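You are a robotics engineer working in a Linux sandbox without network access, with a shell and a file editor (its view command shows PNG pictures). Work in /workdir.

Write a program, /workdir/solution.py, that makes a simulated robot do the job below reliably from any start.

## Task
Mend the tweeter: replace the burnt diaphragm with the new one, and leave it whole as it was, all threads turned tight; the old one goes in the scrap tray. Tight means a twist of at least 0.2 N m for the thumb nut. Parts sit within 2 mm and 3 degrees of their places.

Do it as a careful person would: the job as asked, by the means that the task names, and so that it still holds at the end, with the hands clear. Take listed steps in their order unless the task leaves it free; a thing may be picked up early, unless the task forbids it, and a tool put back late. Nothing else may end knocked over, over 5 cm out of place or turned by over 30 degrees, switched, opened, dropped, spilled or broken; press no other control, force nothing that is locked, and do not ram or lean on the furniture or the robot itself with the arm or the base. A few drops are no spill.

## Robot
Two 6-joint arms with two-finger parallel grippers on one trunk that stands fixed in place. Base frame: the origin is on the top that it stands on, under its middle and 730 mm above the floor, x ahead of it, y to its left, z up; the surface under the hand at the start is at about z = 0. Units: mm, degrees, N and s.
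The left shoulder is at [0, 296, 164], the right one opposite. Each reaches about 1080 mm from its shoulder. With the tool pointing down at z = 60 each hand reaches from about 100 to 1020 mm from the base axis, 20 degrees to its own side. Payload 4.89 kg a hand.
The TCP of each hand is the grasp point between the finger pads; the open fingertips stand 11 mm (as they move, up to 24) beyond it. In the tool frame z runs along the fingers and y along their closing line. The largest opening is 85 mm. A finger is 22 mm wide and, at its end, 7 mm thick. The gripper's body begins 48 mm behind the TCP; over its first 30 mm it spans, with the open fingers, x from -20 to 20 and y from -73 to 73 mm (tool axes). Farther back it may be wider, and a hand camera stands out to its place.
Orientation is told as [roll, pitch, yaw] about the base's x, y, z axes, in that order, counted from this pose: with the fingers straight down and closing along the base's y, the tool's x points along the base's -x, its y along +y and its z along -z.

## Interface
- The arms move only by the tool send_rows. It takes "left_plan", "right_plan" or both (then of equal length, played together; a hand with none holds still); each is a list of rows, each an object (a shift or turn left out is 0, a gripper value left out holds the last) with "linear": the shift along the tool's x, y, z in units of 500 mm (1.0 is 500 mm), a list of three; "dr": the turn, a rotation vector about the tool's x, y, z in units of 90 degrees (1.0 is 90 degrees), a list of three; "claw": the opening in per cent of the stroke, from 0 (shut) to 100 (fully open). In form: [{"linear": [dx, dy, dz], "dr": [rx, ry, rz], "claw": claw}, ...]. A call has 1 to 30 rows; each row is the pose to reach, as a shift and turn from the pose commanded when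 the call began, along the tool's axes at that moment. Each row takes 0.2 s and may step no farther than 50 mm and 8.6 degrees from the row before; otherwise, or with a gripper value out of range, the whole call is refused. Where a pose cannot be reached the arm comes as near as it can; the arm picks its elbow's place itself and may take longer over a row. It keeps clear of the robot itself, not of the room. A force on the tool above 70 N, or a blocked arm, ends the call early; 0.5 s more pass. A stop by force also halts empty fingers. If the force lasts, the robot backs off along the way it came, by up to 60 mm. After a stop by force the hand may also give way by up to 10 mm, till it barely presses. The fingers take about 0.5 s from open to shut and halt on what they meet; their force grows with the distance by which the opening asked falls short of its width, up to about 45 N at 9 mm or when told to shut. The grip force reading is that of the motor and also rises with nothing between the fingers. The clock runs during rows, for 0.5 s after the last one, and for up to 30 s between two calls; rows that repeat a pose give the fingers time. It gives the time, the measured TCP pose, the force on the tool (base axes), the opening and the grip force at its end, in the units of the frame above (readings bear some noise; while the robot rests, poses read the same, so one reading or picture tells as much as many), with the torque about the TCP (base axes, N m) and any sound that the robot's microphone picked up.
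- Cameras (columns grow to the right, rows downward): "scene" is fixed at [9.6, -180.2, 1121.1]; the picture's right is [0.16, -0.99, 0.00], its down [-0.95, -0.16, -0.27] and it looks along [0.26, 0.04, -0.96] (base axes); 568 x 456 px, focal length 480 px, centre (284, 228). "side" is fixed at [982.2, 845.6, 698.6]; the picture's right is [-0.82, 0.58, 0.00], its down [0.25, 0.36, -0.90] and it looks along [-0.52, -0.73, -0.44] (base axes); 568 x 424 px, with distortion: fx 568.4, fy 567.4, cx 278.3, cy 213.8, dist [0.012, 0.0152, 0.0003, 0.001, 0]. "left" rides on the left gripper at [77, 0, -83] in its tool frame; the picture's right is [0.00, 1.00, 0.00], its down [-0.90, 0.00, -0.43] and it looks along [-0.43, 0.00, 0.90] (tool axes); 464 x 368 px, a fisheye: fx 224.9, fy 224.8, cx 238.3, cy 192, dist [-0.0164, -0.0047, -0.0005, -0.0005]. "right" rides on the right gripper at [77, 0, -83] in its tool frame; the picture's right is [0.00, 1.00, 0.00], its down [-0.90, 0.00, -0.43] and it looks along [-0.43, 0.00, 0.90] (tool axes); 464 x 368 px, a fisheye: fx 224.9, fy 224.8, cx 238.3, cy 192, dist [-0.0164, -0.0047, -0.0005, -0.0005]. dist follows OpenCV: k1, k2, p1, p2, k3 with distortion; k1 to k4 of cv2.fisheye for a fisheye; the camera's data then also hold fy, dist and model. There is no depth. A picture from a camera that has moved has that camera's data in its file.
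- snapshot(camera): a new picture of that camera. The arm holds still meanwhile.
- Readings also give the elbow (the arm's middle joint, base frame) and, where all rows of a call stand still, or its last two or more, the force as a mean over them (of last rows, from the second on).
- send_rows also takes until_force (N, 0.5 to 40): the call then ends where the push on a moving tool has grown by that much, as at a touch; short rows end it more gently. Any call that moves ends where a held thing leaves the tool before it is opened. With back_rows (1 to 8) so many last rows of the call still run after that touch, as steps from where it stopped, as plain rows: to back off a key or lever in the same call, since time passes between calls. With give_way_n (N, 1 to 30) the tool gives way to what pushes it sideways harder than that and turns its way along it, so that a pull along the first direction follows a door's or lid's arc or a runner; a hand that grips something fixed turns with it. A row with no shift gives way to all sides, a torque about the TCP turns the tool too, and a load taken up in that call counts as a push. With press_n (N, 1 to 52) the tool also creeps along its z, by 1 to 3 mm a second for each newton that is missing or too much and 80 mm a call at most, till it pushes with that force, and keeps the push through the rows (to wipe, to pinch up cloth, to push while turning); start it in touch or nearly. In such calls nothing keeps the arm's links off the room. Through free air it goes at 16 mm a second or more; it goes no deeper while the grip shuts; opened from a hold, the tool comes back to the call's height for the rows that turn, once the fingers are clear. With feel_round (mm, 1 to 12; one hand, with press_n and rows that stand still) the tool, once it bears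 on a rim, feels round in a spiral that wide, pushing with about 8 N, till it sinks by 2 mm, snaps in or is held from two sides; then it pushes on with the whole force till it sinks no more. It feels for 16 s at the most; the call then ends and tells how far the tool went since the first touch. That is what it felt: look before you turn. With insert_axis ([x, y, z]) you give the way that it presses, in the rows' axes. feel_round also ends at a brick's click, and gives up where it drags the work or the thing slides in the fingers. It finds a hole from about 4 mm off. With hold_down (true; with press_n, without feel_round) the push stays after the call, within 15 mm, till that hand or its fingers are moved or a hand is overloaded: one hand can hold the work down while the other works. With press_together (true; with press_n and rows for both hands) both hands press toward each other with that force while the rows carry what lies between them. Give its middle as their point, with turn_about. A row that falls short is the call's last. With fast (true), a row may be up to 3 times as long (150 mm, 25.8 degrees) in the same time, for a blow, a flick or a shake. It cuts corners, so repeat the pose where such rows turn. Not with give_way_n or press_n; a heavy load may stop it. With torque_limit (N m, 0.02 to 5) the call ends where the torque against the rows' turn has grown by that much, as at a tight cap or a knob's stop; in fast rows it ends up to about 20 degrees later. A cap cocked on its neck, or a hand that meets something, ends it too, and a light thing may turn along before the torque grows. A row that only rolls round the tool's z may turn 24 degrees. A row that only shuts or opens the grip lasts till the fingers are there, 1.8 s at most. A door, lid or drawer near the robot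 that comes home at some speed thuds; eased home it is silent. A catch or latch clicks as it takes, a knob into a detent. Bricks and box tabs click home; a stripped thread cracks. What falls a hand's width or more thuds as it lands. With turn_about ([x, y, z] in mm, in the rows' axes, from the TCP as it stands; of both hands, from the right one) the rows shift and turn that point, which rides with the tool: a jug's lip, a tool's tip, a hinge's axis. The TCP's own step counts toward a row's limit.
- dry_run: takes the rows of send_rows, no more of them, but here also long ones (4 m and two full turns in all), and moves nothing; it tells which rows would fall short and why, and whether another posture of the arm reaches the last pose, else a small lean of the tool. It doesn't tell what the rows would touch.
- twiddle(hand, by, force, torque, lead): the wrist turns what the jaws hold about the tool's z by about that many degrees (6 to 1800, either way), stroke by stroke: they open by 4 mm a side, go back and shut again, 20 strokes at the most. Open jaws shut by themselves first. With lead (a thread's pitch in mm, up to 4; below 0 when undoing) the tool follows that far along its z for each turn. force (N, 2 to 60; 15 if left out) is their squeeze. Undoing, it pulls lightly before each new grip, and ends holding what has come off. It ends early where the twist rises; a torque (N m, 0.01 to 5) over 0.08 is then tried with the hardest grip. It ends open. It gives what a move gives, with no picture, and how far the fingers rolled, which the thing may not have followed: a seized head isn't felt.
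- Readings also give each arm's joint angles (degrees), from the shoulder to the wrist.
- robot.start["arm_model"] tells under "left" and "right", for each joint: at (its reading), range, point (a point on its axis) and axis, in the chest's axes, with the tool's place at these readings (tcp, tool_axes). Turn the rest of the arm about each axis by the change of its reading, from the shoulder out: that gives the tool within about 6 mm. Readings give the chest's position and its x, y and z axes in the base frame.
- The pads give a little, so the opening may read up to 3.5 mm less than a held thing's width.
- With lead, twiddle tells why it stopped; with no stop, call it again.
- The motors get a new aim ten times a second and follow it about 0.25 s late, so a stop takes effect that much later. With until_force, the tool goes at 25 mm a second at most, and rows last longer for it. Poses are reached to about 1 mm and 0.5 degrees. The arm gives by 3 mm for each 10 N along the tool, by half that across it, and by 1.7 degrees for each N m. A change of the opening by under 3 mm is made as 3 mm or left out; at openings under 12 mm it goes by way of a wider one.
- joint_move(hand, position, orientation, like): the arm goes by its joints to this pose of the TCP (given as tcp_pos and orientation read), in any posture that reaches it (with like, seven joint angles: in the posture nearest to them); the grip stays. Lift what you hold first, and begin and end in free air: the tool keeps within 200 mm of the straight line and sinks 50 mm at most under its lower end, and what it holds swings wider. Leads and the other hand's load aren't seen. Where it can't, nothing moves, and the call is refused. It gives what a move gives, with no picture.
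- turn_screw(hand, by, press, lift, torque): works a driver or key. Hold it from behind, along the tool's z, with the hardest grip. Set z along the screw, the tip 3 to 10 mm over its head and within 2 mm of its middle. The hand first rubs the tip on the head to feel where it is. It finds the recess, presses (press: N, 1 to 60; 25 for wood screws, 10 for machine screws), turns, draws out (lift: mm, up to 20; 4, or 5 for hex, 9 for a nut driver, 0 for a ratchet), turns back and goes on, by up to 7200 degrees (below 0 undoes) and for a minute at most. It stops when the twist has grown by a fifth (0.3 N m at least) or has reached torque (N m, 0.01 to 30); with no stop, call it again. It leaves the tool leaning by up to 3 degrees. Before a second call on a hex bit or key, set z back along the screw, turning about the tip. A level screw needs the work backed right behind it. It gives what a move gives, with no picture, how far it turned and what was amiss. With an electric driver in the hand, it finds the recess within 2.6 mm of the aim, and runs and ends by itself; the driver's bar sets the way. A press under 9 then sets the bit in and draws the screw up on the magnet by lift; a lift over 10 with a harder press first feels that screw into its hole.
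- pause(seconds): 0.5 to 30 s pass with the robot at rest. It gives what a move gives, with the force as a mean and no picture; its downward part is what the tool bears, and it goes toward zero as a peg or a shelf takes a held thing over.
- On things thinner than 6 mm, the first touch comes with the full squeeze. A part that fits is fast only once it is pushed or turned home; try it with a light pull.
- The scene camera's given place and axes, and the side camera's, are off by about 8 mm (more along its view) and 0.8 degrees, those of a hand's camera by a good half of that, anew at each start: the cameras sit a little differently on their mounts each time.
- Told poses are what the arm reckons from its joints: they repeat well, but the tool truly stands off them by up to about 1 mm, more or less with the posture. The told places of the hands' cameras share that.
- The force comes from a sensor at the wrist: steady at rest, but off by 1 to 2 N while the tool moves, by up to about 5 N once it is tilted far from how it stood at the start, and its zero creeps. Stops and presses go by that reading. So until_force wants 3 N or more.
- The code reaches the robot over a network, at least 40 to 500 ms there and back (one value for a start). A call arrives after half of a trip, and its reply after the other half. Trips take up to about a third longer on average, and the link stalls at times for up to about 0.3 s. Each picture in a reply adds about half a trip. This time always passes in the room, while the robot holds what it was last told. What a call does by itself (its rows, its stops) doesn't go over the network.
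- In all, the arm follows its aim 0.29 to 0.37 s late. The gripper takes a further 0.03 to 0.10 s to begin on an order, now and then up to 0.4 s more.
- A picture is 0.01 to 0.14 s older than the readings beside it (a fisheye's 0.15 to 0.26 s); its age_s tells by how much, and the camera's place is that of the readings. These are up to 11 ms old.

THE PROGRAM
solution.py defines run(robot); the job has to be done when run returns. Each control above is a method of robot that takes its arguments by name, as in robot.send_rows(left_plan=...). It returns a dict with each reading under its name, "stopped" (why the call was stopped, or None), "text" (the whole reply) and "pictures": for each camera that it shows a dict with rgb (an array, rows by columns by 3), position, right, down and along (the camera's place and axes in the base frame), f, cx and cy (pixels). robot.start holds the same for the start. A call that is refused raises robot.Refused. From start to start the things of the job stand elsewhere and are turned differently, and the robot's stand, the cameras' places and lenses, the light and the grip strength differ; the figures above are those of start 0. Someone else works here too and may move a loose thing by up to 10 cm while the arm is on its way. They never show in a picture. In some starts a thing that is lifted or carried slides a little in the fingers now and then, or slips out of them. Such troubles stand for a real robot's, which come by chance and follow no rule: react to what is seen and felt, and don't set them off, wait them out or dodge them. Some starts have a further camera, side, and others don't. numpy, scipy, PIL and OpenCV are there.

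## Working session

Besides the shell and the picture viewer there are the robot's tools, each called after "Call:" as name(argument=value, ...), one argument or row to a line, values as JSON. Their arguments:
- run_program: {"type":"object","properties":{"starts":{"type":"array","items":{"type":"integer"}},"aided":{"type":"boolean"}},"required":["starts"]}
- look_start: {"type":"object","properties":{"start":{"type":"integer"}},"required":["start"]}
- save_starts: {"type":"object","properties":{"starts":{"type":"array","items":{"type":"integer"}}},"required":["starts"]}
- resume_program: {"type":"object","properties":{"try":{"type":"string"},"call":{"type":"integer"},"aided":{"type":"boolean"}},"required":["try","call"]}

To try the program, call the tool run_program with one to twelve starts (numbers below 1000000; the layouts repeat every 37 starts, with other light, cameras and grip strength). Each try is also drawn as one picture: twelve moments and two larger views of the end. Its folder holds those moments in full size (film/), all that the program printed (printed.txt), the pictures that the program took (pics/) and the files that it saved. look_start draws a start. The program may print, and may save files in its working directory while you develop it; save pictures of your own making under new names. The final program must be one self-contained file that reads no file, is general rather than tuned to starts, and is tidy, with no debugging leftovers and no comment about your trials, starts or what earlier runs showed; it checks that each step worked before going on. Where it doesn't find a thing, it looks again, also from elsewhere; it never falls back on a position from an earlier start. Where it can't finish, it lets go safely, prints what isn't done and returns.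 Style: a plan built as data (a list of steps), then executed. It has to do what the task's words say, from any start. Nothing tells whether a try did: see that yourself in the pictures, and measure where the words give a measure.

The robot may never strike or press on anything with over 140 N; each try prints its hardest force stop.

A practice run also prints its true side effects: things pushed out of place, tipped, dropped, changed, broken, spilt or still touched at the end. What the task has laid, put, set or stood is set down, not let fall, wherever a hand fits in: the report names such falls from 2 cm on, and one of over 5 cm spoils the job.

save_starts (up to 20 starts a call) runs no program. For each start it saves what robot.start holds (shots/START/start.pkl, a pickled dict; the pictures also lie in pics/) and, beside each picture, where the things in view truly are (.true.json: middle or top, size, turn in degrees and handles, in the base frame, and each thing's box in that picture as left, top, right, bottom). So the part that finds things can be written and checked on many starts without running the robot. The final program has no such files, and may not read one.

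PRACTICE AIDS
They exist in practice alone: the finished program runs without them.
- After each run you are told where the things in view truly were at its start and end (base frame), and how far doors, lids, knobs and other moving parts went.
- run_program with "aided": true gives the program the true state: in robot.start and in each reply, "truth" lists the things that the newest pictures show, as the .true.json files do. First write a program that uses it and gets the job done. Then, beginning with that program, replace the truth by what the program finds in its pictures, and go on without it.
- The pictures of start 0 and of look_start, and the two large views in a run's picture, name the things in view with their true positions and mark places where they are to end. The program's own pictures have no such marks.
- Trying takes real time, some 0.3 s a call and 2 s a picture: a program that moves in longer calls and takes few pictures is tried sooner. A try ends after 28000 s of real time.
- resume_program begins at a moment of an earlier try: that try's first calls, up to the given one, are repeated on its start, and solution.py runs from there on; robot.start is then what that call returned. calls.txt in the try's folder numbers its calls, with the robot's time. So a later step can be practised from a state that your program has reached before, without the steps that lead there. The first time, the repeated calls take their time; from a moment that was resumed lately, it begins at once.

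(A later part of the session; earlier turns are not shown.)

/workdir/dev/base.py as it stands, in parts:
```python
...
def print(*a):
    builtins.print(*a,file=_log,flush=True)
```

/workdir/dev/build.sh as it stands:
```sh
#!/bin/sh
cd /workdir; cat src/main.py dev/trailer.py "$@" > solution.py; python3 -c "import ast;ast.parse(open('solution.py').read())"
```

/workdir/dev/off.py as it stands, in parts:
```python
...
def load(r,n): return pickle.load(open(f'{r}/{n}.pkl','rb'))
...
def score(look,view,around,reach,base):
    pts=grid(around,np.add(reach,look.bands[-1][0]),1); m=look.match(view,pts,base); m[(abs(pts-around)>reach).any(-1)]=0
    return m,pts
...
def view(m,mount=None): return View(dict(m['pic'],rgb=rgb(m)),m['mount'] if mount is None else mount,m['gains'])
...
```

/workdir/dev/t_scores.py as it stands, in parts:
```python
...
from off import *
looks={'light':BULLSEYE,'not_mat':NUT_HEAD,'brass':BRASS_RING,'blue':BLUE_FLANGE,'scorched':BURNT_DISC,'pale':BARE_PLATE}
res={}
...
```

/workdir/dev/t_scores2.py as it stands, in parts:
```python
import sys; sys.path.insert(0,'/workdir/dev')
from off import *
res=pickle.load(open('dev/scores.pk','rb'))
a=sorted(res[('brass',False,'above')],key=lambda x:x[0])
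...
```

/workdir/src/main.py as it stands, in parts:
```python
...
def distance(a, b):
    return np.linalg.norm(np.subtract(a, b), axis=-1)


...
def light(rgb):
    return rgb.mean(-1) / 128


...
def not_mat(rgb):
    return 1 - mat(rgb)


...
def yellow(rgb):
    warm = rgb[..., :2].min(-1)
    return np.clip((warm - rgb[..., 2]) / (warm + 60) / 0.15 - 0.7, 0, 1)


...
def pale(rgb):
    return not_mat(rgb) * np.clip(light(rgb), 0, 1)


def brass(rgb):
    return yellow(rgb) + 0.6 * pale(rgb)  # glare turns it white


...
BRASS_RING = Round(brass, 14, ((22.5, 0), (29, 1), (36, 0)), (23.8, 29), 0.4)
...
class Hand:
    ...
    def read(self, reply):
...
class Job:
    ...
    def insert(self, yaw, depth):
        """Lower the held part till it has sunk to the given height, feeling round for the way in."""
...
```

View /workdir/v/m1.png

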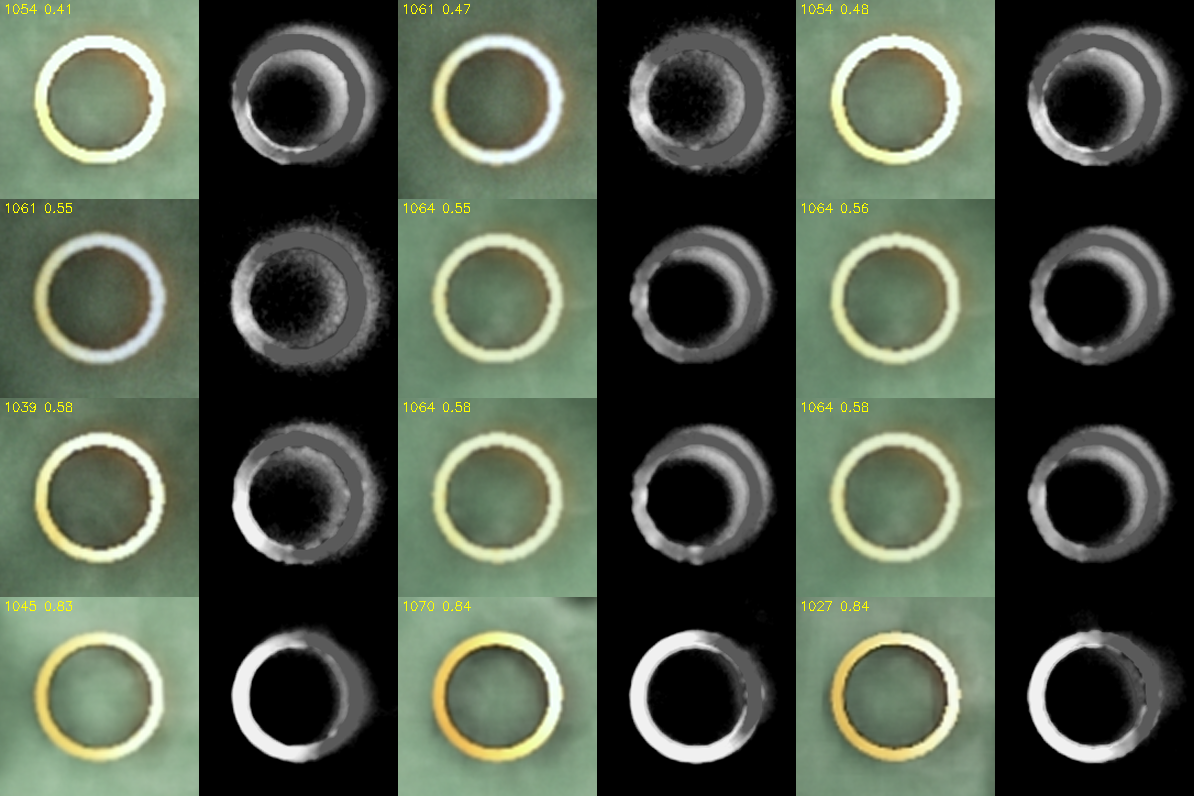

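```bash
cd /workdir; cat > dev/t_scores3.py <<'E'
import sys; sys.path.insert(0,'/workdir/dev')
from off import *
res=pickle.load(open('dev/scores.pk','rb'))
cues={'now':brass,
 'y+.6p+.5l':lambda c:yellow(c)+0.6*pale(c)+0.5*light(c),
 'y+.6p+l':lambda c:yellow(c)+0.6*pale(c)+light(c),
 'y+l':lambda c:yellow(c)+light(c),
 'y+p*l':lambda c:yellow(c)+not_mat(c)*light(c),
 'y+.6nm*l':lambda c:yellow(c)+0.6*not_mat(c)*light(c),
 'y+red':lambda c:yellow(c)+c[...,0]/128,
 'y+1.5red':lambda c:yellow(c)+1.5*c[...,0]/128}
V={k:[(view(x[5]),x[3],x[4]) for x in a] for k,a in res.items() if k[0]=='brass' or k in(('blue',True,'above'),('blue',False,'above'),('scorched',False,'above'),('scorched',True,'near'),('not_mat',False,'above'))}
for k in V:
    if k[0]!='brass': V[k]=V[k][::max(1,len(V[k])//30)]
for n,cue in cues.items():
    look=replace(BRASS_RING,cue=cue); o=[]
    for k in sorted(V):
        if k[0]=='brass':
            s=[];e=[]
            for v,f,b in V[k]:
                m,p=score(look,v,f,8,b); s.append(m.max()); e.append(distance(p.reshape(-1,2)[m.argmax()],f))
            o.append('%s%d min %.2f err %.1f'%(k[2][0],k[1],min(s),max(e)))
        else:
            s=[score(look,v,f,7 if b>10 else 15,60 if b>10 else 0)[0].max() for v,f,b in V[k]]
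            o.append('neg %s%d %.2f'%(k[0][:4],k[1],max(s)))
    print('%-10s'%n,' | '.join(o))
E
OMP_NUM_THREADS=1 python3 dev/t_scores3.py
```

```text
now        neg blue0 0.60 | neg blue1 0.30 | a0 min 0.41 err 3.0 | n0 min 0.71 err 2.0 | a1 min 0.66 err 1.0 | n1 min 0.56 err 1.0 | neg not_0 0.08 | neg scor0 0.61 | neg scor1 0.45
y+.6p+.5l  neg blue0 0.60 | neg blue1 0.28 | a0 min 0.62 err 1.0 | n0 min 0.66 err 1.0 | a1 min 0.48 err 1.0 | n1 min 0.43 err 1.4 | neg not_0 0.10 | neg scor0 0.53 | neg scor1 0.35
y+.6p+l    neg blue0 0.57 | neg blue1 0.24 | a0 min 0.74 err 1.0 | n0 min 0.58 err 1.0 | a1 min 0.33 err 1.0 | n1 min 0.33 err 1.4 | neg not_0 0.14 | neg scor0 0.49 | neg scor1 0.29
y+l        neg blue0 0.40 | neg blue1 0.17 | a0 min 0.77 err 1.0 | n0 min 0.53 err 2.0 | a1 min 0.36 err 1.0 | n1 min 0.41 err 1.4 | neg not_0 0.23 | neg scor0 0.53 | neg scor1 0.30
y+p*l      neg blue0 0.58 | neg blue1 0.37 | a0 min 0.71 err 1.0 | n0 min 0.71 err 1.0 | a1 min 0.36 err 1.0 | n1 min 0.44 err 1.4 | neg not_0 0.08 | neg scor0 0.53 | neg scor1 0.32
y+.6nm*l   neg blue0 0.58 | neg blue1 0.37 | a0 min 0.64 err 1.0 | n0 min 0.71 err 2.0 | a1 min 0.51 err 1.0 | n1 min 0.54 err 1.0 | neg not_0 0.08 | neg scor0 0.59 | neg scor1 0.36
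y+red      neg blue0 0.17 | neg blue1 0.07 | a0 min 0.72 err 1.0 | n0 min 0.62 err 1.0 | a1 min 0.47 err 1.0 | n1 min 0.47 err 1.4 | neg not_0 0.21 | neg scor0 0.39 | neg scor1 0.36
y+1.5red   neg blue0 0.17 | neg blue1 0.07 | a0 min 0.78 err 0.0 | n0 min 0.56 err 1.0 | a1 min 0.40 err 1.0 | n1 min 0.40 err 1.4 | neg not_0 0.22 | neg scor0 0.36 | neg scor1 0.32
```

```bash
cd /workdir; python3 - <<'E'
s=open('dev/t_scores3.py').read()
a=s.index("cues={"); b=s.index("V={")
s=s[:a]+"""cues={'y+.5nm*l':lambda c:yellow(c)+0.5*not_mat(c)*light(c),
 'y+.4nm*l':lambda c:yellow(c)+0.4*not_mat(c)*light(c),
 'y+.6nm*l1.5':lambda c:yellow(c)+0.6*not_mat(c)*light(c).clip(0,1.5),
 'y+.5nm*red':lambda c:yellow(c)+0.5*not_mat(c)*c[...,0]/128,
 'y+.6nm*red':lambda c:yellow(c)+0.6*not_mat(c)*c[...,0]/128,
 'y+.7nm*red':lambda c:yellow(c)+0.7*not_mat(c)*c[...,0]/128,
 'y+.7red':lambda c:yellow(c)+0.7*c[...,0]/128,
 'max':lambda c:np.maximum(yellow(c),not_mat(c)*c[...,0]/255),
 'y*red':lambda c:(yellow(c)+0.6*not_mat(c))*c[...,0]/128,
}
"""+s[b:]
open('dev/t_scores3.py','w').write(s)
E
OMP_NUM_THREADS=1 python3 dev/t_scores3.py
```

```text
y+.5nm*l   neg blue0 0.58 | neg blue1 0.36 | a0 min 0.62 err 1.0 | n0 min 0.71 err 2.0 | a1 min 0.55 err 1.0 | n1 min 0.56 err 1.0 | neg not_0 0.08 | neg scor0 0.62 | neg scor1 0.38
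y+.4nm*l   neg blue0 0.57 | neg blue1 0.35 | a0 min 0.57 err 1.0 | n0 min 0.71 err 2.0 | a1 min 0.59 err 1.0 | n1 min 0.59 err 1.0 | neg not_0 0.08 | neg scor0 0.65 | neg scor1 0.40
y+.6nm*l1.5 neg blue0 0.62 | neg blue1 0.47 | a0 min 0.55 err 1.4 | n0 min 0.71 err 2.0 | a1 min 0.57 err 1.0 | n1 min 0.54 err 1.0 | neg not_0 0.08 | neg scor0 0.59 | neg scor1 0.37
y+.5nm*red neg blue0 0.46 | neg blue1 0.21 | a0 min 0.59 err 1.0 | n0 min 0.73 err 2.0 | a1 min 0.60 err 1.0 | n1 min 0.59 err 1.0 | neg not_0 0.08 | neg scor0 0.49 | neg scor1 0.41
y+.6nm*red neg blue0 0.47 | neg blue1 0.21 | a0 min 0.62 err 1.0 | n0 min 0.73 err 1.0 | a1 min 0.57 err 1.0 | n1 min 0.57 err 1.0 | neg not_0 0.08 | neg scor0 0.46 | neg scor1 0.40
y+.7nm*red neg blue0 0.47 | neg blue1 0.22 | a0 min 0.64 err 1.0 | n0 min 0.73 err 1.0 | a1 min 0.54 err 1.0 | n1 min 0.55 err 1.0 | neg not_0 0.08 | neg scor0 0.44 | neg scor1 0.39
y+.7red    neg blue0 0.16 | neg blue1 0.07 | a0 min 0.65 err 1.0 | n0 min 0.66 err 1.0 | a1 min 0.55 err 1.0 | n1 min 0.53 err 1.0 | neg not_0 0.19 | neg scor0 0.44 | neg scor1 0.39
max        neg blue0 0.47 | neg blue1 0.21 | a0 min 0.75 err 1.0 | n0 min 0.71 err 2.0 | a1 min 0.28 err 1.0 | n1 min 0.53 err 1.0 | neg not_0 0.09 | neg scor0 0.27 | neg scor1 0.29
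y*red      neg blue0 0.47 | neg blue1 0.21 | a0 min 0.61 err 1.0 | n0 min 0.68 err 1.0 | a1 min 0.62 err 1.0 | n1 min 0.47 err 1.4 | neg not_0 0.08 | neg scor0 0.48 | neg scor1 0.41
```

```bash
cd /workdir; python3 - <<'E'
p='src/main.py'; s=open(p).read()
a="    return yellow(rgb) + 0.6 * pale(rgb)  # glare turns it white\n"
assert a in s
s=s.replace(a,"    return yellow(rgb) + not_mat(rgb) * rgb[..., 0] / 215  # glare turns it white\n")
open(p,'w').write(s)
E
awk 'length>120{print FILENAME": "FNR": "length}' src/main.py; python3 -m pyflakes src/main.py 2>&1 | head; cp src/main.py dev/main_v6.py; sh dev/build.sh
```

```text
python3.13: No module named pyflakes
```

Call:
run_program(
  starts=[1065,1069,1071,1072,1073,1074,1075,1076,1077,1078,1079,1080],
  aided=true,
)

```text
start 1065: the program ran to its end; ended at 1250 s after 666 calls; force stops 0; side effects: none; picture: runs/027_start1065/film.png
truly, at the start (base frame, mm): tweeter magnet middle [289.0, -94.0, 45.0], turned -47.0 degrees; diaphragm middle [403.0, 194.0, 15.0], turned -95.0 degrees; back cover middle [289.0, -94.0, 73.0], turned -47.0 degrees; thumb nut middle [323.0, -63.0, 96.0], turned -47.0 degrees; thumb nut middle [245.0, -81.0, 96.0], turned -47.0 degrees; thumb nut middle [299.0, -139.0, 96.0], turned -47.0 degrees; scrap top [219.0, 188.0, 4.0], turned -83.0 degrees; tweeter leaflet middle [594.0, 30.0, 133.0], turned -90.0 degrees; white spares tray middle [403.0, 194.0, 8.0], turned -95.0 degrees; duster middle [411.0, -269.0, 17.0], its own corners [[500.0, -216.0, 1.0], [453.0, -267.0, 1.0], [425.0, -354.0, 2.0], [423.0, -280.0, 47.0]], 30% lying open; scrap tray middle [219.0, 188.0, 12.0], turned -83.0 degrees
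truly, at the end (base frame, mm): tweeter magnet middle [289.0, -93.0, 45.0], turned -47.0 degrees; diaphragm middle [289.0, -93.0, 59.0], turned -113.0 degrees; back cover middle [289.0, -92.0, 73.0], turned -47.0 degrees; thumb nut middle [323.0, -62.0, 96.0], turned -57.0 degrees; thumb nut middle [245.0, -79.0, 96.0], turned -68.0 degrees; thumb nut middle [299.0, -138.0, 96.0], turned 25.0 degrees; burnt diaphragm middle [220.0, 189.0, 15.0], turned -31.0 degrees; scrap top [219.0, 188.0, 4.0], turned -83.0 degrees; duster middle [411.0, -269.0, 17.0], its own corners [[500.0, -216.0, 1.0], [453.0, -267.0, 1.0], [425.0, -354.0, 2.0], [423.0, -280.0, 47.0]], 30% lying open; tweeter leaflet middle [594.0, 30.0, 133.0], turned -90.0 degrees

start 1069: the program ran to its end; ended at 1305 s after 664 calls; force stops 0; side effects: none; picture: runs/027_start1069/film.png
truly, at the start (base frame, mm): tweeter magnet middle [313.0, -18.0, 45.0], turned -116.0 degrees; diaphragm middle [395.0, 167.0, 15.0], turned -98.0 degrees; back cover middle [313.0, -18.0, 73.0], turned -116.0 degrees; thumb nut middle [355.0, -38.0, 96.0], turned -116.0 degrees; thumb nut middle [310.0, 27.0, 96.0], turned -116.0 degrees; thumb nut middle [275.0, -44.0, 96.0], turned -116.0 degrees; scrap top [197.0, 211.0, 4.0], turned -65.0 degrees; tweeter leaflet middle [592.0, 27.0, 133.0], turned -91.0 degrees; duster middle [411.0, -269.0, 17.0], its own corners [[501.0, -216.0, 1.0], [453.0, -267.0, 1.0], [425.0, -354.0, 2.0], [424.0, -280.0, 47.0]], 30% lying open; white spares tray middle [395.0, 167.0, 8.0], turned -98.0 degrees
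truly, at the end (base frame, mm): tweeter magnet middle [312.0, -17.0, 45.0], turned -116.0 degrees; diaphragm middle [312.0, -17.0, 59.0], turned -124.0 degrees; back cover middle [312.0, -17.0, 73.0], turned -116.0 degrees; thumb nut middle [354.0, -38.0, 96.0], turned -127.0 degrees; thumb nut middle [309.0, 29.0, 96.0], turned 141.0 degrees; thumb nut middle [274.0, -43.0, 96.0], turned -134.0 degrees; burnt diaphragm middle [198.0, 212.0, 15.0], turned -90.0 degrees; scrap top [197.0, 211.0, 4.0], turned -65.0 degrees; tweeter leaflet middle [592.0, 27.0, 133.0], turned -91.0 degrees; white spares tray middle [395.0, 167.0, 8.0], turned -98.0 degrees; duster middle [411.0, -269.0, 17.0], its own corners [[501.0, -216.0, 1.0], [453.0, -267.0, 1.0], [425.0, -354.0, 2.0], [424.0, -280.0, 47.0]], 30% lying open; scrap tray middle [197.0, 211.0, 12.0], turned -65.0 degrees

start 1071: the program ran to its end; ended at 1408 s after 739 calls; force stops 0; side effects: none; picture: runs/027_start1071/film.png
truly, at the start (base frame, mm): tweeter magnet middle [179.0, -35.0, 45.0], turned -99.0 degrees; diaphragm middle [399.0, 175.0, 15.0], turned -90.0 degrees; back cover middle [179.0, -35.0, 73.0], turned -99.0 degrees; thumb nut middle [225.0, -42.0, 96.0], turned -99.0 degrees; thumb nut middle [162.0, 8.0, 96.0], turned -99.0 degrees; thumb nut middle [150.0, -71.0, 96.0], turned -99.0 degrees; scrap top [247.0, 215.0, 4.0], turned -90.0 degrees; duster middle [411.0, -269.0, 17.0], its own corners [[500.0, -216.0, 1.0], [453.0, -267.0, 1.0], [425.0, -354.0, 2.0], [423.0, -280.0, 47.0]], 30% lying open; tweeter leaflet middle [591.0, 40.0, 133.0], turned -89.0 degrees; white spares tray middle [399.0, 175.0, 8.0], turned -90.0 degrees; scrap tray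 middle [247.0, 215.0, 12.0], turned -90.0 degrees
truly, at the end (base frame, mm): tweeter magnet middle [179.0, -37.0, 45.0], turned -99.0 degrees; diaphragm middle [179.0, -37.0, 59.0], turned -99.0 degrees; back cover middle [179.0, -37.0, 73.0], turned -99.0 degrees; thumb nut middle [225.0, -44.0, 96.0], turned 150.0 degrees; thumb nut middle [163.0, 6.0, 96.0], turned -41.0 degrees; thumb nut middle [150.0, -72.0, 96.0], turned 144.0 degrees; burnt diaphragm middle [247.0, 214.0, 15.0], turned -90.0 degrees; scrap top [247.0, 215.0, 4.0], turned -90.0 degrees; scrap tray middle [247.0, 215.0, 12.0], turned -90.0 degrees; string wax stick middle [-35.0, 110.0, 28.0], turned 163.0 degrees; duster middle [411.0, -269.0, 17.0], its own corners [[500.0, -216.0, 1.0], [453.0, -267.0, 1.0], [425.0, -354.0, 2.0], [423.0, -280.0, 47.0]], 30% lying open; white spares tray middle [399.0, 175.0, 8.0], turned -90.0 degrees; tweeter leaflet middle [591.0, 40.0, 133.0], turned -89.0 degrees

start 1072: the program ran to its end; ended at 1050 s after 636 calls; force stops 0; side effects: none; picture: runs/027_start1072/film.png
truly, at the start (base frame, mm): tweeter magnet middle [335.0, -28.0, 45.0], turned -65.0 degrees; diaphragm middle [408.0, 166.0, 15.0], turned -90.0 degrees; back cover middle [335.0, -28.0, 73.0], turned -65.0 degrees; thumb nut middle [377.0, -9.0, 96.0], turned -65.0 degrees; thumb nut middle [297.0, -2.0, 96.0], turned -65.0 degrees; thumb nut middle [331.0, -74.0, 96.0], turned -65.0 degrees; scrap top [237.0, 160.0, 4.0], turned -71.0 degrees; duster middle [411.0, -269.0, 17.0], its own corners [[500.0, -216.0, 1.0], [453.0, -267.0, 1.0], [425.0, -354.0, 2.0], [423.0, -280.0, 47.0]], 30% lying open; tweeter leaflet middle [594.0, 30.0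, 133.0], turned -90.0 degrees; white spares tray middle [408.0, 166.0, 8.0], turned -90.0 degrees
truly, at the end (base frame, mm): tweeter magnet middle [334.0, -28.0, 45.0], turned -66.0 degrees; diaphragm middle [334.0, -28.0, 59.0], turned -66.0 degrees; back cover middle [335.0, -28.0, 73.0], turned -66.0 degrees; thumb nut middle [376.0, -9.0, 96.0], turned -75.0 degrees; thumb nut middle [297.0, -1.0, 96.0], turned -164.0 degrees; thumb nut middle [329.0, -74.0, 96.0], turned -74.0 degrees; burnt diaphragm middle [237.0, 161.0, 15.0], turned -90.0 degrees; scrap top [237.0, 160.0, 4.0], turned -71.0 degrees; tweeter leaflet middle [594.0, 30.0, 133.0], turned -90.0 degrees; duster middle [411.0, -269.0, 17.0], its own corners [[500.0, -216.0, 1.0], [453.0, -267.0, 1.0], [425.0, -354.0, 2.0], [423.0, -280.0, 47.0]], 30% lying open; scrap tray middle [237.0, 160.0, 12.0], turned -71.0 degrees; white spares tray middle [408.0, 166.0, 8.0], turned -90.0 degrees

start 1073: the program ran to its end; ended at 1400 s after 750 calls; force stops 0; side effects: none; picture: runs/027_start1073/film.png
truly, at the start (base frame, mm): tweeter magnet middle [210.0, -111.0, 45.0], turned -108.0 degrees; diaphragm middle [395.0, 188.0, 15.0], turned -91.0 degrees; back cover middle [210.0, -111.0, 73.0], turned -108.0 degrees; thumb nut middle [253.0, -126.0, 96.0], turned -108.0 degrees; thumb nut middle [200.0, -66.0, 96.0], turned -108.0 degrees; thumb nut middle [175.0, -142.0, 96.0], turned -108.0 degrees; scrap top [216.0, 189.0, 4.0], turned -53.0 degrees; tweeter leaflet middle [594.0, 27.0, 133.0], turned -89.0 degrees; red band t-shirt middle [268.0, -488.0, 27.0], its own corners (two of the hem, then the upper outer ends) [[188.0, -450.0, 2.0], [296.0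, -590.0, 2.0], [317.0, -529.0, 25.0], [260.0, -394.0, 1.0]], the middle of its top edge [347.0, -509.0, 2.0], 21% lying open; white spares tray middle [395.0, 188.0, 8.0], turned -91.0 degrees; duster middle [411.0, -269.0, 17.0], its own corners [[500.0, -216.0, 1.0], [453.0, -267.0, 1.0], [425.0, -354.0, 2.0], [423.0, -280.0, 47.0]], 30% lying open
truly, at the end (base frame, mm): tweeter magnet middle [208.0, -109.0, 45.0], turned -111.0 degrees; diaphragm middle [209.0, -109.0, 59.0], turned -112.0 degrees; back cover middle [208.0, -108.0, 73.0], turned -111.0 degrees; thumb nut middle [251.0, -125.0, 96.0], turned -119.0 degrees; thumb nut middle [201.0, -64.0, 96.0], turned 146.0 degrees; thumb nut middle [172.0, -138.0, 96.0], turned -119.0 degrees; burnt diaphragm middle [216.0, 189.0, 15.0], turned -85.0 degrees; scrap top [216.0, 189.0, 4.0], turned -53.0 degrees; duster middle [411.0, -269.0, 17.0], its own corners [[500.0, -216.0, 1.0], [453.0, -267.0, 1.0], [425.0, -354.0, 2.0], [423.0, -280.0, 47.0]], 30% lying open; tweeter leaflet middle [594.0, 27.0, 133.0], turned -89.0 degrees

start 1074: the program ran to its end; ended at 1365 s after 676 calls; force stops 0; side effects: none; picture: runs/027_start1074/film.png
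truly, at the start (base frame, mm): tweeter magnet middle [211.0, -103.0, 45.0], turned -72.0 degrees; diaphragm middle [401.0, 182.0, 15.0], turned -90.0 degrees; back cover middle [211.0, -103.0, 73.0], turned -72.0 degrees; thumb nut middle [254.0, -89.0, 96.0], turned -72.0 degrees; thumb nut middle [176.0, -72.0, 96.0], turned -72.0 degrees; thumb nut middle [201.0, -148.0, 96.0], turned -72.0 degrees; scrap top [245.0, 187.0, 4.0], turned -95.0 degrees; tweeter leaflet middle [594.0, 30.0, 133.0], turned -90.0 degrees; duster middle [411.0, -269.0, 17.0], its own corners [[501.0, -216.0, 1.0], [453.0, -267.0, 1.0], [425.0, -354.0, 2.0], [424.0, -280.0, 47.0]], 30% lying open; white spares tray middle [401.0, 182.0, 8.0], turned -90.0 degrees
truly, at the end (base frame, mm): tweeter magnet middle [210.0, -104.0, 45.0], turned -73.0 degrees; diaphragm middle [209.0, -104.0, 59.0], turned -73.0 degrees; back cover middle [210.0, -104.0, 73.0], turned -73.0 degrees; thumb nut middle [254.0, -90.0, 96.0], turned -85.0 degrees; thumb nut middle [176.0, -72.0, 96.0], turned 175.0 degrees; thumb nut middle [199.0, -148.0, 96.0], turned -84.0 degrees; burnt diaphragm middle [246.0, 186.0, 15.0], turned -91.0 degrees; scrap top [245.0, 187.0, 4.0], turned -95.0 degrees; duster middle [411.0, -269.0, 17.0], its own corners [[501.0, -216.0, 1.0], [453.0, -267.0, 1.0], [425.0, -354.0, 2.0], [424.0, -280.0, 47.0]], 30% lying open

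start 1075: the program ran to its end; ended at 1164 s after 676 calls; force stops 0; side effects: none; picture: runs/027_start1075/film.png
truly, at the start (base frame, mm): tweeter magnet middle [208.0, -34.0, 45.0], turned -20.0 degrees; diaphragm middle [416.0, 185.0, 15.0], turned -89.0 degrees; back cover middle [208.0, -34.0, 73.0], turned -20.0 degrees; thumb nut middle [224.0, 9.0, 96.0], turned -20.0 degrees; thumb nut middle [163.0, -42.0, 96.0], turned -20.0 degrees; thumb nut middle [238.0, -70.0, 96.0], turned -20.0 degrees; scrap top [237.0, 197.0, 4.0], turned -72.0 degrees; tweeter leaflet middle [594.0, 30.0, 133.0], turned -90.0 degrees; white spares tray middle [416.0, 185.0, 8.0], turned -89.0 degrees; duster middle [411.0, -269.0, 17.0], its own corners [[501.0, -216.0, 1.0], [453.0, -267.0, 1.0], [425.0, -354.0, 2.0], [424.0, -280.0, 47.0]], 30% lying open; scrap tray middle [237.0, 197.0, 12.0], turned -72.0 degrees
truly, at the end (base frame, mm): tweeter magnet middle [207.0, -34.0, 45.0], turned -21.0 degrees; diaphragm middle [206.0, -33.0, 59.0], turned -80.0 degrees; back cover middle [206.0, -34.0, 73.0], turned -22.0 degrees; thumb nut middle [223.0, 9.0, 96.0], turned -133.0 degrees; thumb nut middle [161.0, -41.0, 96.0], turned -137.0 degrees; thumb nut middle [236.0, -70.0, 96.0], turned -123.0 degrees; burnt diaphragm middle [237.0, 198.0, 15.0], turned -30.0 degrees; scrap top [237.0, 197.0, 4.0], turned -72.0 degrees; duster middle [411.0, -269.0, 17.0], its own corners [[501.0, -216.0, 1.0], [453.0, -267.0, 1.0], [425.0, -354.0, 2.0], [424.0, -280.0, 47.0]], 30% lying open; scrap tray middle [237.0, 197.0, 12.0], turned -72.0 degrees; tweeter leaflet middle [594.0, 30.0, 133.0], turned -90.0 degrees; string wax stick middle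 [-35.0, 110.0, 28.0], turned 163.0 degrees

start 1076: the program ran to its end; ended at 1315 s after 842 calls; force stops 0; side effects: none; picture: runs/027_start1076/film.png
truly, at the start (base frame, mm): tweeter magnet middle [235.0, -109.0, 45.0], turned -79.0 degrees; diaphragm middle [400.0, 164.0, 15.0], turned -82.0 degrees; back cover middle [235.0, -109.0, 73.0], turned -79.0 degrees; thumb nut middle [280.0, -101.0, 96.0], turned -79.0 degrees; thumb nut middle [204.0, -75.0, 96.0], turned -79.0 degrees; thumb nut middle [220.0, -153.0, 96.0], turned -79.0 degrees; scrap top [209.0, 152.0, 4.0], turned -92.0 degrees; tweeter leaflet middle [587.0, 45.0, 133.0], turned -90.0 degrees; white spares tray middle [400.0, 164.0, 8.0], turned -82.0 degrees; red band t-shirt middle [268.0, -488.0, 27.0], its own corners (two of the hem, then the upper outer ends) [[188.0, -450.0, 2.0], [296.0, -590.0, 2.0], [317.0, -529.0, 25.0], [260.0, -394.0, 1.0]], the middle of its top edge [347.0, -509.0, 2.0], 21% lying open; duster middle [411.0, -269.0, 17.0], its own corners [[500.0, -216.0, 1.0], [453.0, -267.0, 1.0], [425.0, -354.0, 2.0], [423.0, -280.0, 47.0]], 30% lying open
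truly, at the end (base frame, mm): tweeter magnet middle [234.0, -109.0, 45.0], turned -80.0 degrees; diaphragm middle [235.0, -108.0, 59.0], turned -72.0 degrees; back cover middle [235.0, -108.0, 73.0], turned -80.0 degrees; thumb nut middle [280.0, -100.0, 96.0], turned -90.0 degrees; thumb nut middle [205.0, -74.0, 96.0], turned -28.0 degrees; thumb nut middle [219.0, -152.0, 96.0], turned -88.0 degrees; burnt diaphragm middle [208.0, 153.0, 15.0], turned -90.0 degrees; scrap top [209.0, 152.0, 4.0], turned -92.0 degrees; duster middle [411.0, -269.0, 17.0], its own corners [[500.0, -216.0, 1.0], [453.0, -267.0, 1.0], [425.0, -354.0, 2.0], [423.0, -280.0, 47.0]], 30% lying open; scrap tray middle [209.0, 152.0, 12.0], turned -92.0 degrees

start 1077: the program ran to its end; ended at 1407 s after 816 calls; force stops 0; side effects: none; picture: runs/027_start1077/film.png
truly, at the start (base frame, mm): tweeter magnet middle [136.0, -103.0, 45.0], turned -100.0 degrees; diaphragm middle [393.0, 177.0, 15.0], turned -90.0 degrees; back cover middle [136.0, -103.0, 73.0], turned -100.0 degrees; thumb nut middle [182.0, -111.0, 96.0], turned -100.0 degrees; thumb nut middle [121.0, -60.0, 96.0], turned -100.0 degrees; thumb nut middle [107.0, -138.0, 96.0], turned -100.0 degrees; scrap top [235.0, 225.0, 4.0], turned -102.0 degrees; tweeter leaflet middle [592.0, 30.0, 133.0], turned -90.0 degrees; duster middle [411.0, -269.0, 17.0], its own corners [[501.0, -216.0, 1.0], [453.0, -267.0, 1.0], [425.0, -354.0, 2.0], [424.0, -280.0, 47.0]], 30% lying open; red band t-shirt middle [268.0, -487.0, 27.0], its own corners (two of the hem, then the upper outer ends) [[188.0, -450.0, 2.0], [296.0, -590.0, 2.0], [317.0, -529.0, 25.0], [260.0, -394.0, 1.0]], the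 middle of its top edge [347.0, -508.0, 2.0], 21% lying open; white spares tray middle [393.0, 177.0, 8.0], turned -90.0 degrees
truly, at the end (base frame, mm): tweeter magnet middle [135.0, -104.0, 45.0], turned -101.0 degrees; diaphragm middle [135.0, -103.0, 59.0], turned -101.0 degrees; back cover middle [135.0, -103.0, 73.0], turned -101.0 degrees; thumb nut middle [180.0, -112.0, 96.0], turned 153.0 degrees; thumb nut middle [120.0, -60.0, 96.0], turned 150.0 degrees; thumb nut middle [105.0, -138.0, 96.0], turned 152.0 degrees; burnt diaphragm middle [236.0, 226.0, 15.0], turned -90.0 degrees; scrap top [235.0, 225.0, 4.0], turned -102.0 degrees; duster middle [411.0, -269.0, 17.0], its own corners [[501.0, -216.0, 1.0], [453.0, -267.0, 1.0], [425.0, -354.0, 2.0], [424.0, -280.0, 47.0]], 30% lying open; string wax stick middle [-35.0, 110.0, 28.0], turned 163.0 degrees

start 1078: the program ran to its end; ended at 1270 s after 779 calls; force stops 0; side effects: none; picture: runs/027_start1078/film.png
truly, at the start (base frame, mm): tweeter magnet middle [188.0, -170.0, 45.0], turned -35.0 degrees; diaphragm middle [401.0, 215.0, 15.0], turned -93.0 degrees; back cover middle [188.0, -170.0, 73.0], turned -35.0 degrees; thumb nut middle [215.0, -132.0, 96.0], turned -35.0 degrees; thumb nut middle [143.0, -166.0, 96.0], turned -35.0 degrees; thumb nut middle [208.0, -211.0, 96.0], turned -35.0 degrees; scrap top [227.0, 163.0, 4.0], turned -108.0 degrees; tweeter leaflet middle [594.0, 30.0, 133.0], turned -90.0 degrees; red band t-shirt middle [268.0, -488.0, 27.0], its own corners (two of the hem, then the upper outer ends) [[188.0, -450.0, 2.0], [296.0, -590.0, 2.0], [317.0, -529.0, 25.0], [260.0, -394.0, 1.0]], the middle of its top edge [347.0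, -509.0, 2.0], 21% lying open; duster middle [411.0, -269.0, 17.0], its own corners [[500.0, -216.0, 1.0], [453.0, -267.0, 1.0], [425.0, -354.0, 2.0], [423.0, -280.0, 47.0]], 30% lying open; scrap tray middle [227.0, 163.0, 12.0], turned -108.0 degrees; white spares tray middle [401.0, 215.0, 8.0], turned -93.0 degrees
truly, at the end (base frame, mm): tweeter magnet middle [189.0, -169.0, 45.0], turned -36.0 degrees; diaphragm middle [189.0, -169.0, 59.0], turned -99.0 degrees; back cover middle [189.0, -168.0, 73.0], turned -36.0 degrees; thumb nut middle [216.0, -131.0, 96.0], turned -50.0 degrees; thumb nut middle [143.0, -164.0, 96.0], turned 78.0 degrees; thumb nut middle [207.0, -211.0, 96.0], turned 51.0 degrees; burnt diaphragm middle [226.0, 163.0, 15.0], turned -30.0 degrees; scrap top [227.0, 163.0, 4.0], turned -108.0 degrees; duster middle [411.0, -269.0, 17.0], its own corners [[500.0, -216.0, 1.0], [453.0, -267.0, 1.0], [425.0, -354.0, 2.0], [423.0, -280.0, 47.0]], 30% lying open; red band t-shirt middle [268.0, -488.0, 27.0], its own corners (two of the hem, then the upper outer ends) [[188.0, -450.0, 2.0], [296.0, -590.0, 2.0], [317.0, -529.0, 25.0], [260.0, -394.0, 1.0]], the middle of its top edge [347.0, -509.0, 2.0], 21% lying open

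start 1079: the program ran to its end; ended at 1353 s after 720 calls; force stops 0; side effects: none; picture: runs/027_start1079/film.png
truly, at the start (base frame, mm): tweeter magnet middle [341.0, -16.0, 45.0], turned -69.0 degrees; diaphragm middle [405.0, 159.0, 15.0], turned -95.0 degrees; back cover middle [341.0, -16.0, 73.0], turned -69.0 degrees; thumb nut middle [384.0, 1.0, 96.0], turned -69.0 degrees; thumb nut middle [305.0, 13.0, 96.0], turned -69.0 degrees; thumb nut middle [334.0, -61.0, 96.0], turned -69.0 degrees; scrap top [187.0, 174.0, 4.0], turned -114.0 degrees; tweeter leaflet middle [594.0, 24.0, 133.0], turned -89.0 degrees; white spares tray middle [405.0, 159.0, 8.0], turned -95.0 degrees; duster middle [411.0, -269.0, 17.0], its own corners [[500.0, -216.0, 1.0], [453.0, -267.0, 1.0], [425.0, -354.0, 2.0], [423.0, -280.0, 47.0]], 30% lying open
truly, at the end (base frame, mm): tweeter magnet middle [341.0, -14.0, 45.0], turned -70.0 degrees; diaphragm middle [341.0, -13.0, 59.0], turned -75.0 degrees; back cover middle [341.0, -13.0, 73.0], turned -70.0 degrees; thumb nut middle [384.0, 2.0, 96.0], turned -77.0 degrees; thumb nut middle [305.0, 16.0, 96.0], turned -174.0 degrees; thumb nut middle [333.0, -59.0, 96.0], turned -79.0 degrees; burnt diaphragm middle [187.0, 174.0, 15.0], turned -90.0 degrees; scrap top [187.0, 174.0, 4.0], turned -114.0 degrees; tweeter leaflet middle [594.0, 24.0, 133.0], turned -89.0 degrees; duster middle [411.0, -269.0, 17.0], its own corners [[500.0, -216.0, 1.0], [453.0, -267.0, 1.0], [425.0, -354.0, 2.0], [423.0, -280.0, 47.0]], 30% lying open; white spares tray middle [405.0, 159.0, 8.0], turned -95.0 degrees; scrap tray middle [187.0, 174.0, 12.0], turned -114.0 degrees

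start 1080: the program ran to its end; ended at 1241 s after 632 calls; force stops 0; side effects: none; picture: runs/027_start1080/film.png
truly, at the start (base frame, mm): tweeter magnet middle [167.0, -193.0, 45.0], turned -148.0 degrees; diaphragm middle [395.0, 163.0, 15.0], turned -91.0 degrees; back cover middle [167.0, -193.0, 73.0], turned -148.0 degrees; thumb nut middle [191.0, -232.0, 96.0], turned -148.0 degrees; thumb nut middle [189.0, -152.0, 96.0], turned -148.0 degrees; thumb nut middle [121.0, -194.0, 96.0], turned -148.0 degrees; scrap top [202.0, 216.0, 4.0], turned -93.0 degrees; tweeter leaflet middle [594.0, 30.0, 133.0], turned -90.0 degrees; white spares tray middle [395.0, 163.0, 8.0], turned -91.0 degrees; duster middle [411.0, -269.0, 17.0], its own corners [[500.0, -216.0, 1.0], [453.0, -267.0, 1.0], [425.0, -354.0, 2.0], [423.0, -280.0, 47.0]], 30% lying open; red band t-shirt middle [268.0, -488.0, 27.0], its own corners (two of the hem, then the upper outer ends) [[188.0, -450.0, 2.0], [296.0, -590.0, 2.0], [317.0, -529.0, 25.0], [260.0, -394.0, 1.0]], the middle of its top edge [347.0, -509.0, 2.0], 21% lying open
truly, at the end (base frame, mm): tweeter magnet middle [168.0, -192.0, 45.0], turned -148.0 degrees; diaphragm middle [168.0, -192.0, 59.0], turned -89.0 degrees; back cover middle [167.0, -192.0, 73.0], turned -148.0 degrees; thumb nut middle [192.0, -231.0, 96.0], turned -54.0 degrees; thumb nut middle [189.0, -152.0, 96.0], turned -161.0 degrees; thumb nut middle [122.0, -194.0, 96.0], turned -163.0 degrees; burnt diaphragm middle [203.0, 216.0, 15.0], turned -150.0 degrees; scrap top [202.0, 216.0, 4.0], turned -93.0 degrees; duster middle [411.0, -269.0, 17.0], its own corners [[500.0, -216.0, 1.0], [453.0, -267.0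, 1.0], [425.0, -354.0, 2.0], [423.0, -280.0, 47.0]], 30% lying open; red band t-shirt middle [268.0, -488.0, 27.0], its own corners (two of the hem, then the upper outer ends) [[188.0, -450.0, 2.0], [296.0, -590.0, 2.0], [317.0, -529.0, 25.0], [260.0, -394.0, 1.0]], the middle of its top edge [347.0, -509.0, 2.0], 21% lying open
```

```bash
cd /workdir; cat dev/sum.py; python3 dev/sum.py 027; grep -h "FAILED" runs/027_*/log.txt | cut -c1-140; wc -c runs/027_*/printed.txt; diff src/main.py dev/main_v6.py && echo same
```

```text
import sys,glob,re
for r in sorted(glob.glob('runs/%s_*'%sys.argv[1])):
    if len(sys.argv)>2 and not any(r.endswith('start'+a) for a in sys.argv[2:]): continue
    L=open(r+'/log.txt').read().split('\n'); step=''; pokes={}; ev=[]; tw=[]; most=None
    for n,l in enumerate(L,1):
        m=re.search(r'===== (.*?) middle',l)
        if m: step=m[1]
        if 'settle(' in l and step.startswith('refit') and l.count('[')>6 and re.search(r'settle\(\[[^\]]*\], \[',l): pokes[step[6:]]=pokes.get(step[6:],0)+1
        if 'FAILED' in l or 'DROPPED' in l or 'REFUSED' in l or 'Traceback' in l or ('  !' in l and 'as much as was asked' not in l and 'torque grew' not in l and 'twist' not in l):
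            ev.append('   L%d t%s [%s] %s'%(n,l.split()[1],step,re.sub(r'\s+',' ',l[18:])[:230]))
    print(r[5:],'pokes',' '.join('%s:%d'%(k.replace(' ','')[:4],v) for k,v in pokes.items()), L[-2][:20]); 
    for e in ev[:int(__import__('os').environ.get('N',8))]: print(e)
027_start1065 pokes newd:1 ring:1 cove:1 nut1:1 nut2:6 nut3:1  666 1249.6  2676  E
027_start1069 pokes newd:2 ring:1 cove:1 nut1:1 nut2:1 nut3:1  664 1305.0  2764  E
027_start1071 pokes newd:1 ring:1 cove:1 nut1:2 nut2:1 nut3:1  739 1407.7  2893  E
   L365 t648.7 [refit ring]  FAILED the ring has moved
   L376 t659.4 [refit ring]  FAILED the ring isn't where it should be
027_start1072 pokes newd:1 ring:2 cove:1 nut1:1 nut2:1 nut3:4  636 1050.4  2341  E
027_start1073 pokes newd:1 ring:1 cove:1 nut1:14 nut2:14 nut3:6  750 1400.2  2989  E
027_start1074 pokes newd:1 ring:1 cove:1 nut1:3 nut2:1 nut3:1  676 1364.9  2789  E
   L2 t6.2 [swing_left_arm_aside]  ! head pan, tilt: [2.4, 65.5]
   L3 t9.4 [swing_left_arm_aside]  ! head pan, tilt: [2.4, 65.5]
   L5 t11.2 [survey]  ! head pan, tilt: [2.4, 65.5]
   L6 t15.3 [survey]  ! head pan, tilt: [2.4, 65.5]
   L9 t18.0 [survey]  ! head pan, tilt: [2.4, 65.5]
   L13 t21.4 [survey]  ! head pan, tilt: [2.4, 65.5]
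   L18 t25.3 [survey]  ! head pan, tilt: [2.4, 65.5]
   L23 t27.6 [calibrate]  ! head pan, tilt: [2.4, 65.5]
027_start1075 pokes newd:1 ring:1 cove:1 nut1:1 nut2:5 nut3:2  676 1164.4  2690  E
027_start1076 pokes newd:1 ring:1 cove:1 nut1:4 nut2:10 nut3:5  842 1314.6  2833  E
   L513 t754.0 [refit nut 2]  FAILED the nut 2 has moved
   L524 t761.6 [refit nut 2]  FAILED the nut 2 isn't where it should be
027_start1077 pokes newd:1 ring:1 cove:1 nut1:1 nut2:8 nut3:1  816 1406.5  3042  E
   L123 t190.5 [remove nut 1]  ! stopped in row 7 (right hand): the held thing left the tool; the commanded pose is now the measured one
   L126 t190.5 [remove nut 1]  FAILED the nut 1 slipped out of the fingers
   L624 t962.5 [refit nut 2]  FAILED the nut 2 doesn't go in
   L656 t1004.2 [refit nut 2]  ! stopped in row 6 (right hand): the held thing left the tool; the commanded pose is now the measured one
   L659 t1004.2 [refit nut 2]  FAILED the hand didn't get to its place (stopped in row 6 (right hand): the held thing left the tool; the commanded pose is now the measured one)
027_start1078 pokes newd:6 ring:1 cove:1 nut1:6 nut2:1 nut3:1  779 1269.5  2738  E
   L537 t809.5 [refit nut 2]  FAILED the nut 2 has moved
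   L548 t816.8 [refit nut 2]  FAILED the nut 2 isn't where it should be
027_start1079 pokes newd:1 ring:1 cove:1 nut1:7 nut2:12 nut3:1  720 1352.7  2818  E
027_start1080 pokes newd:1 ring:1 cove:1 nut1:4 nut2:1 nut3:1  632 1240.9  2593  E
 331  648.7  1312  FAILED the ring has moved
 338  659.4  1326  FAILED the ring isn't where it should be
 224  483.7  1015  FAILED the hand didn't get to its place (stopped in row 4 (right hand): the held thing left the tool; the commanded pose 
 471  754.0  1600  FAILED the nut 2 has moved
 478  761.6  1613  FAILED the nut 2 isn't where it should be
 114  190.5   474  FAILED the nut 1 slipped out of the fingers
 555  962.5  2058  FAILED the nut 2 doesn't go in
 582 1004.2  2130  FAILED the hand didn't get to its place (stopped in row 6 (right hand): the held thing left the tool; the commanded pose 
 493  809.5  1762  FAILED the nut 2 has moved
 500  816.8  1774  FAILED the nut 2 isn't where it should be
0 runs/027_start1065/printed.txt
0 runs/027_start1069/printed.txt
0 runs/027_start1071/printed.txt
0 runs/027_start1072/printed.txt
0 runs/027_start1073/printed.txt
0 runs/027_start1074/printed.txt
0 runs/027_start1075/printed.txt
0 runs/027_start1076/printed.txt
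0 runs/027_start1077/printed.txt
0 runs/027_start1078/printed.txt
0 runs/027_start1079/printed.txt
0 runs/027_start1080/printed.txt
0 total
same
```

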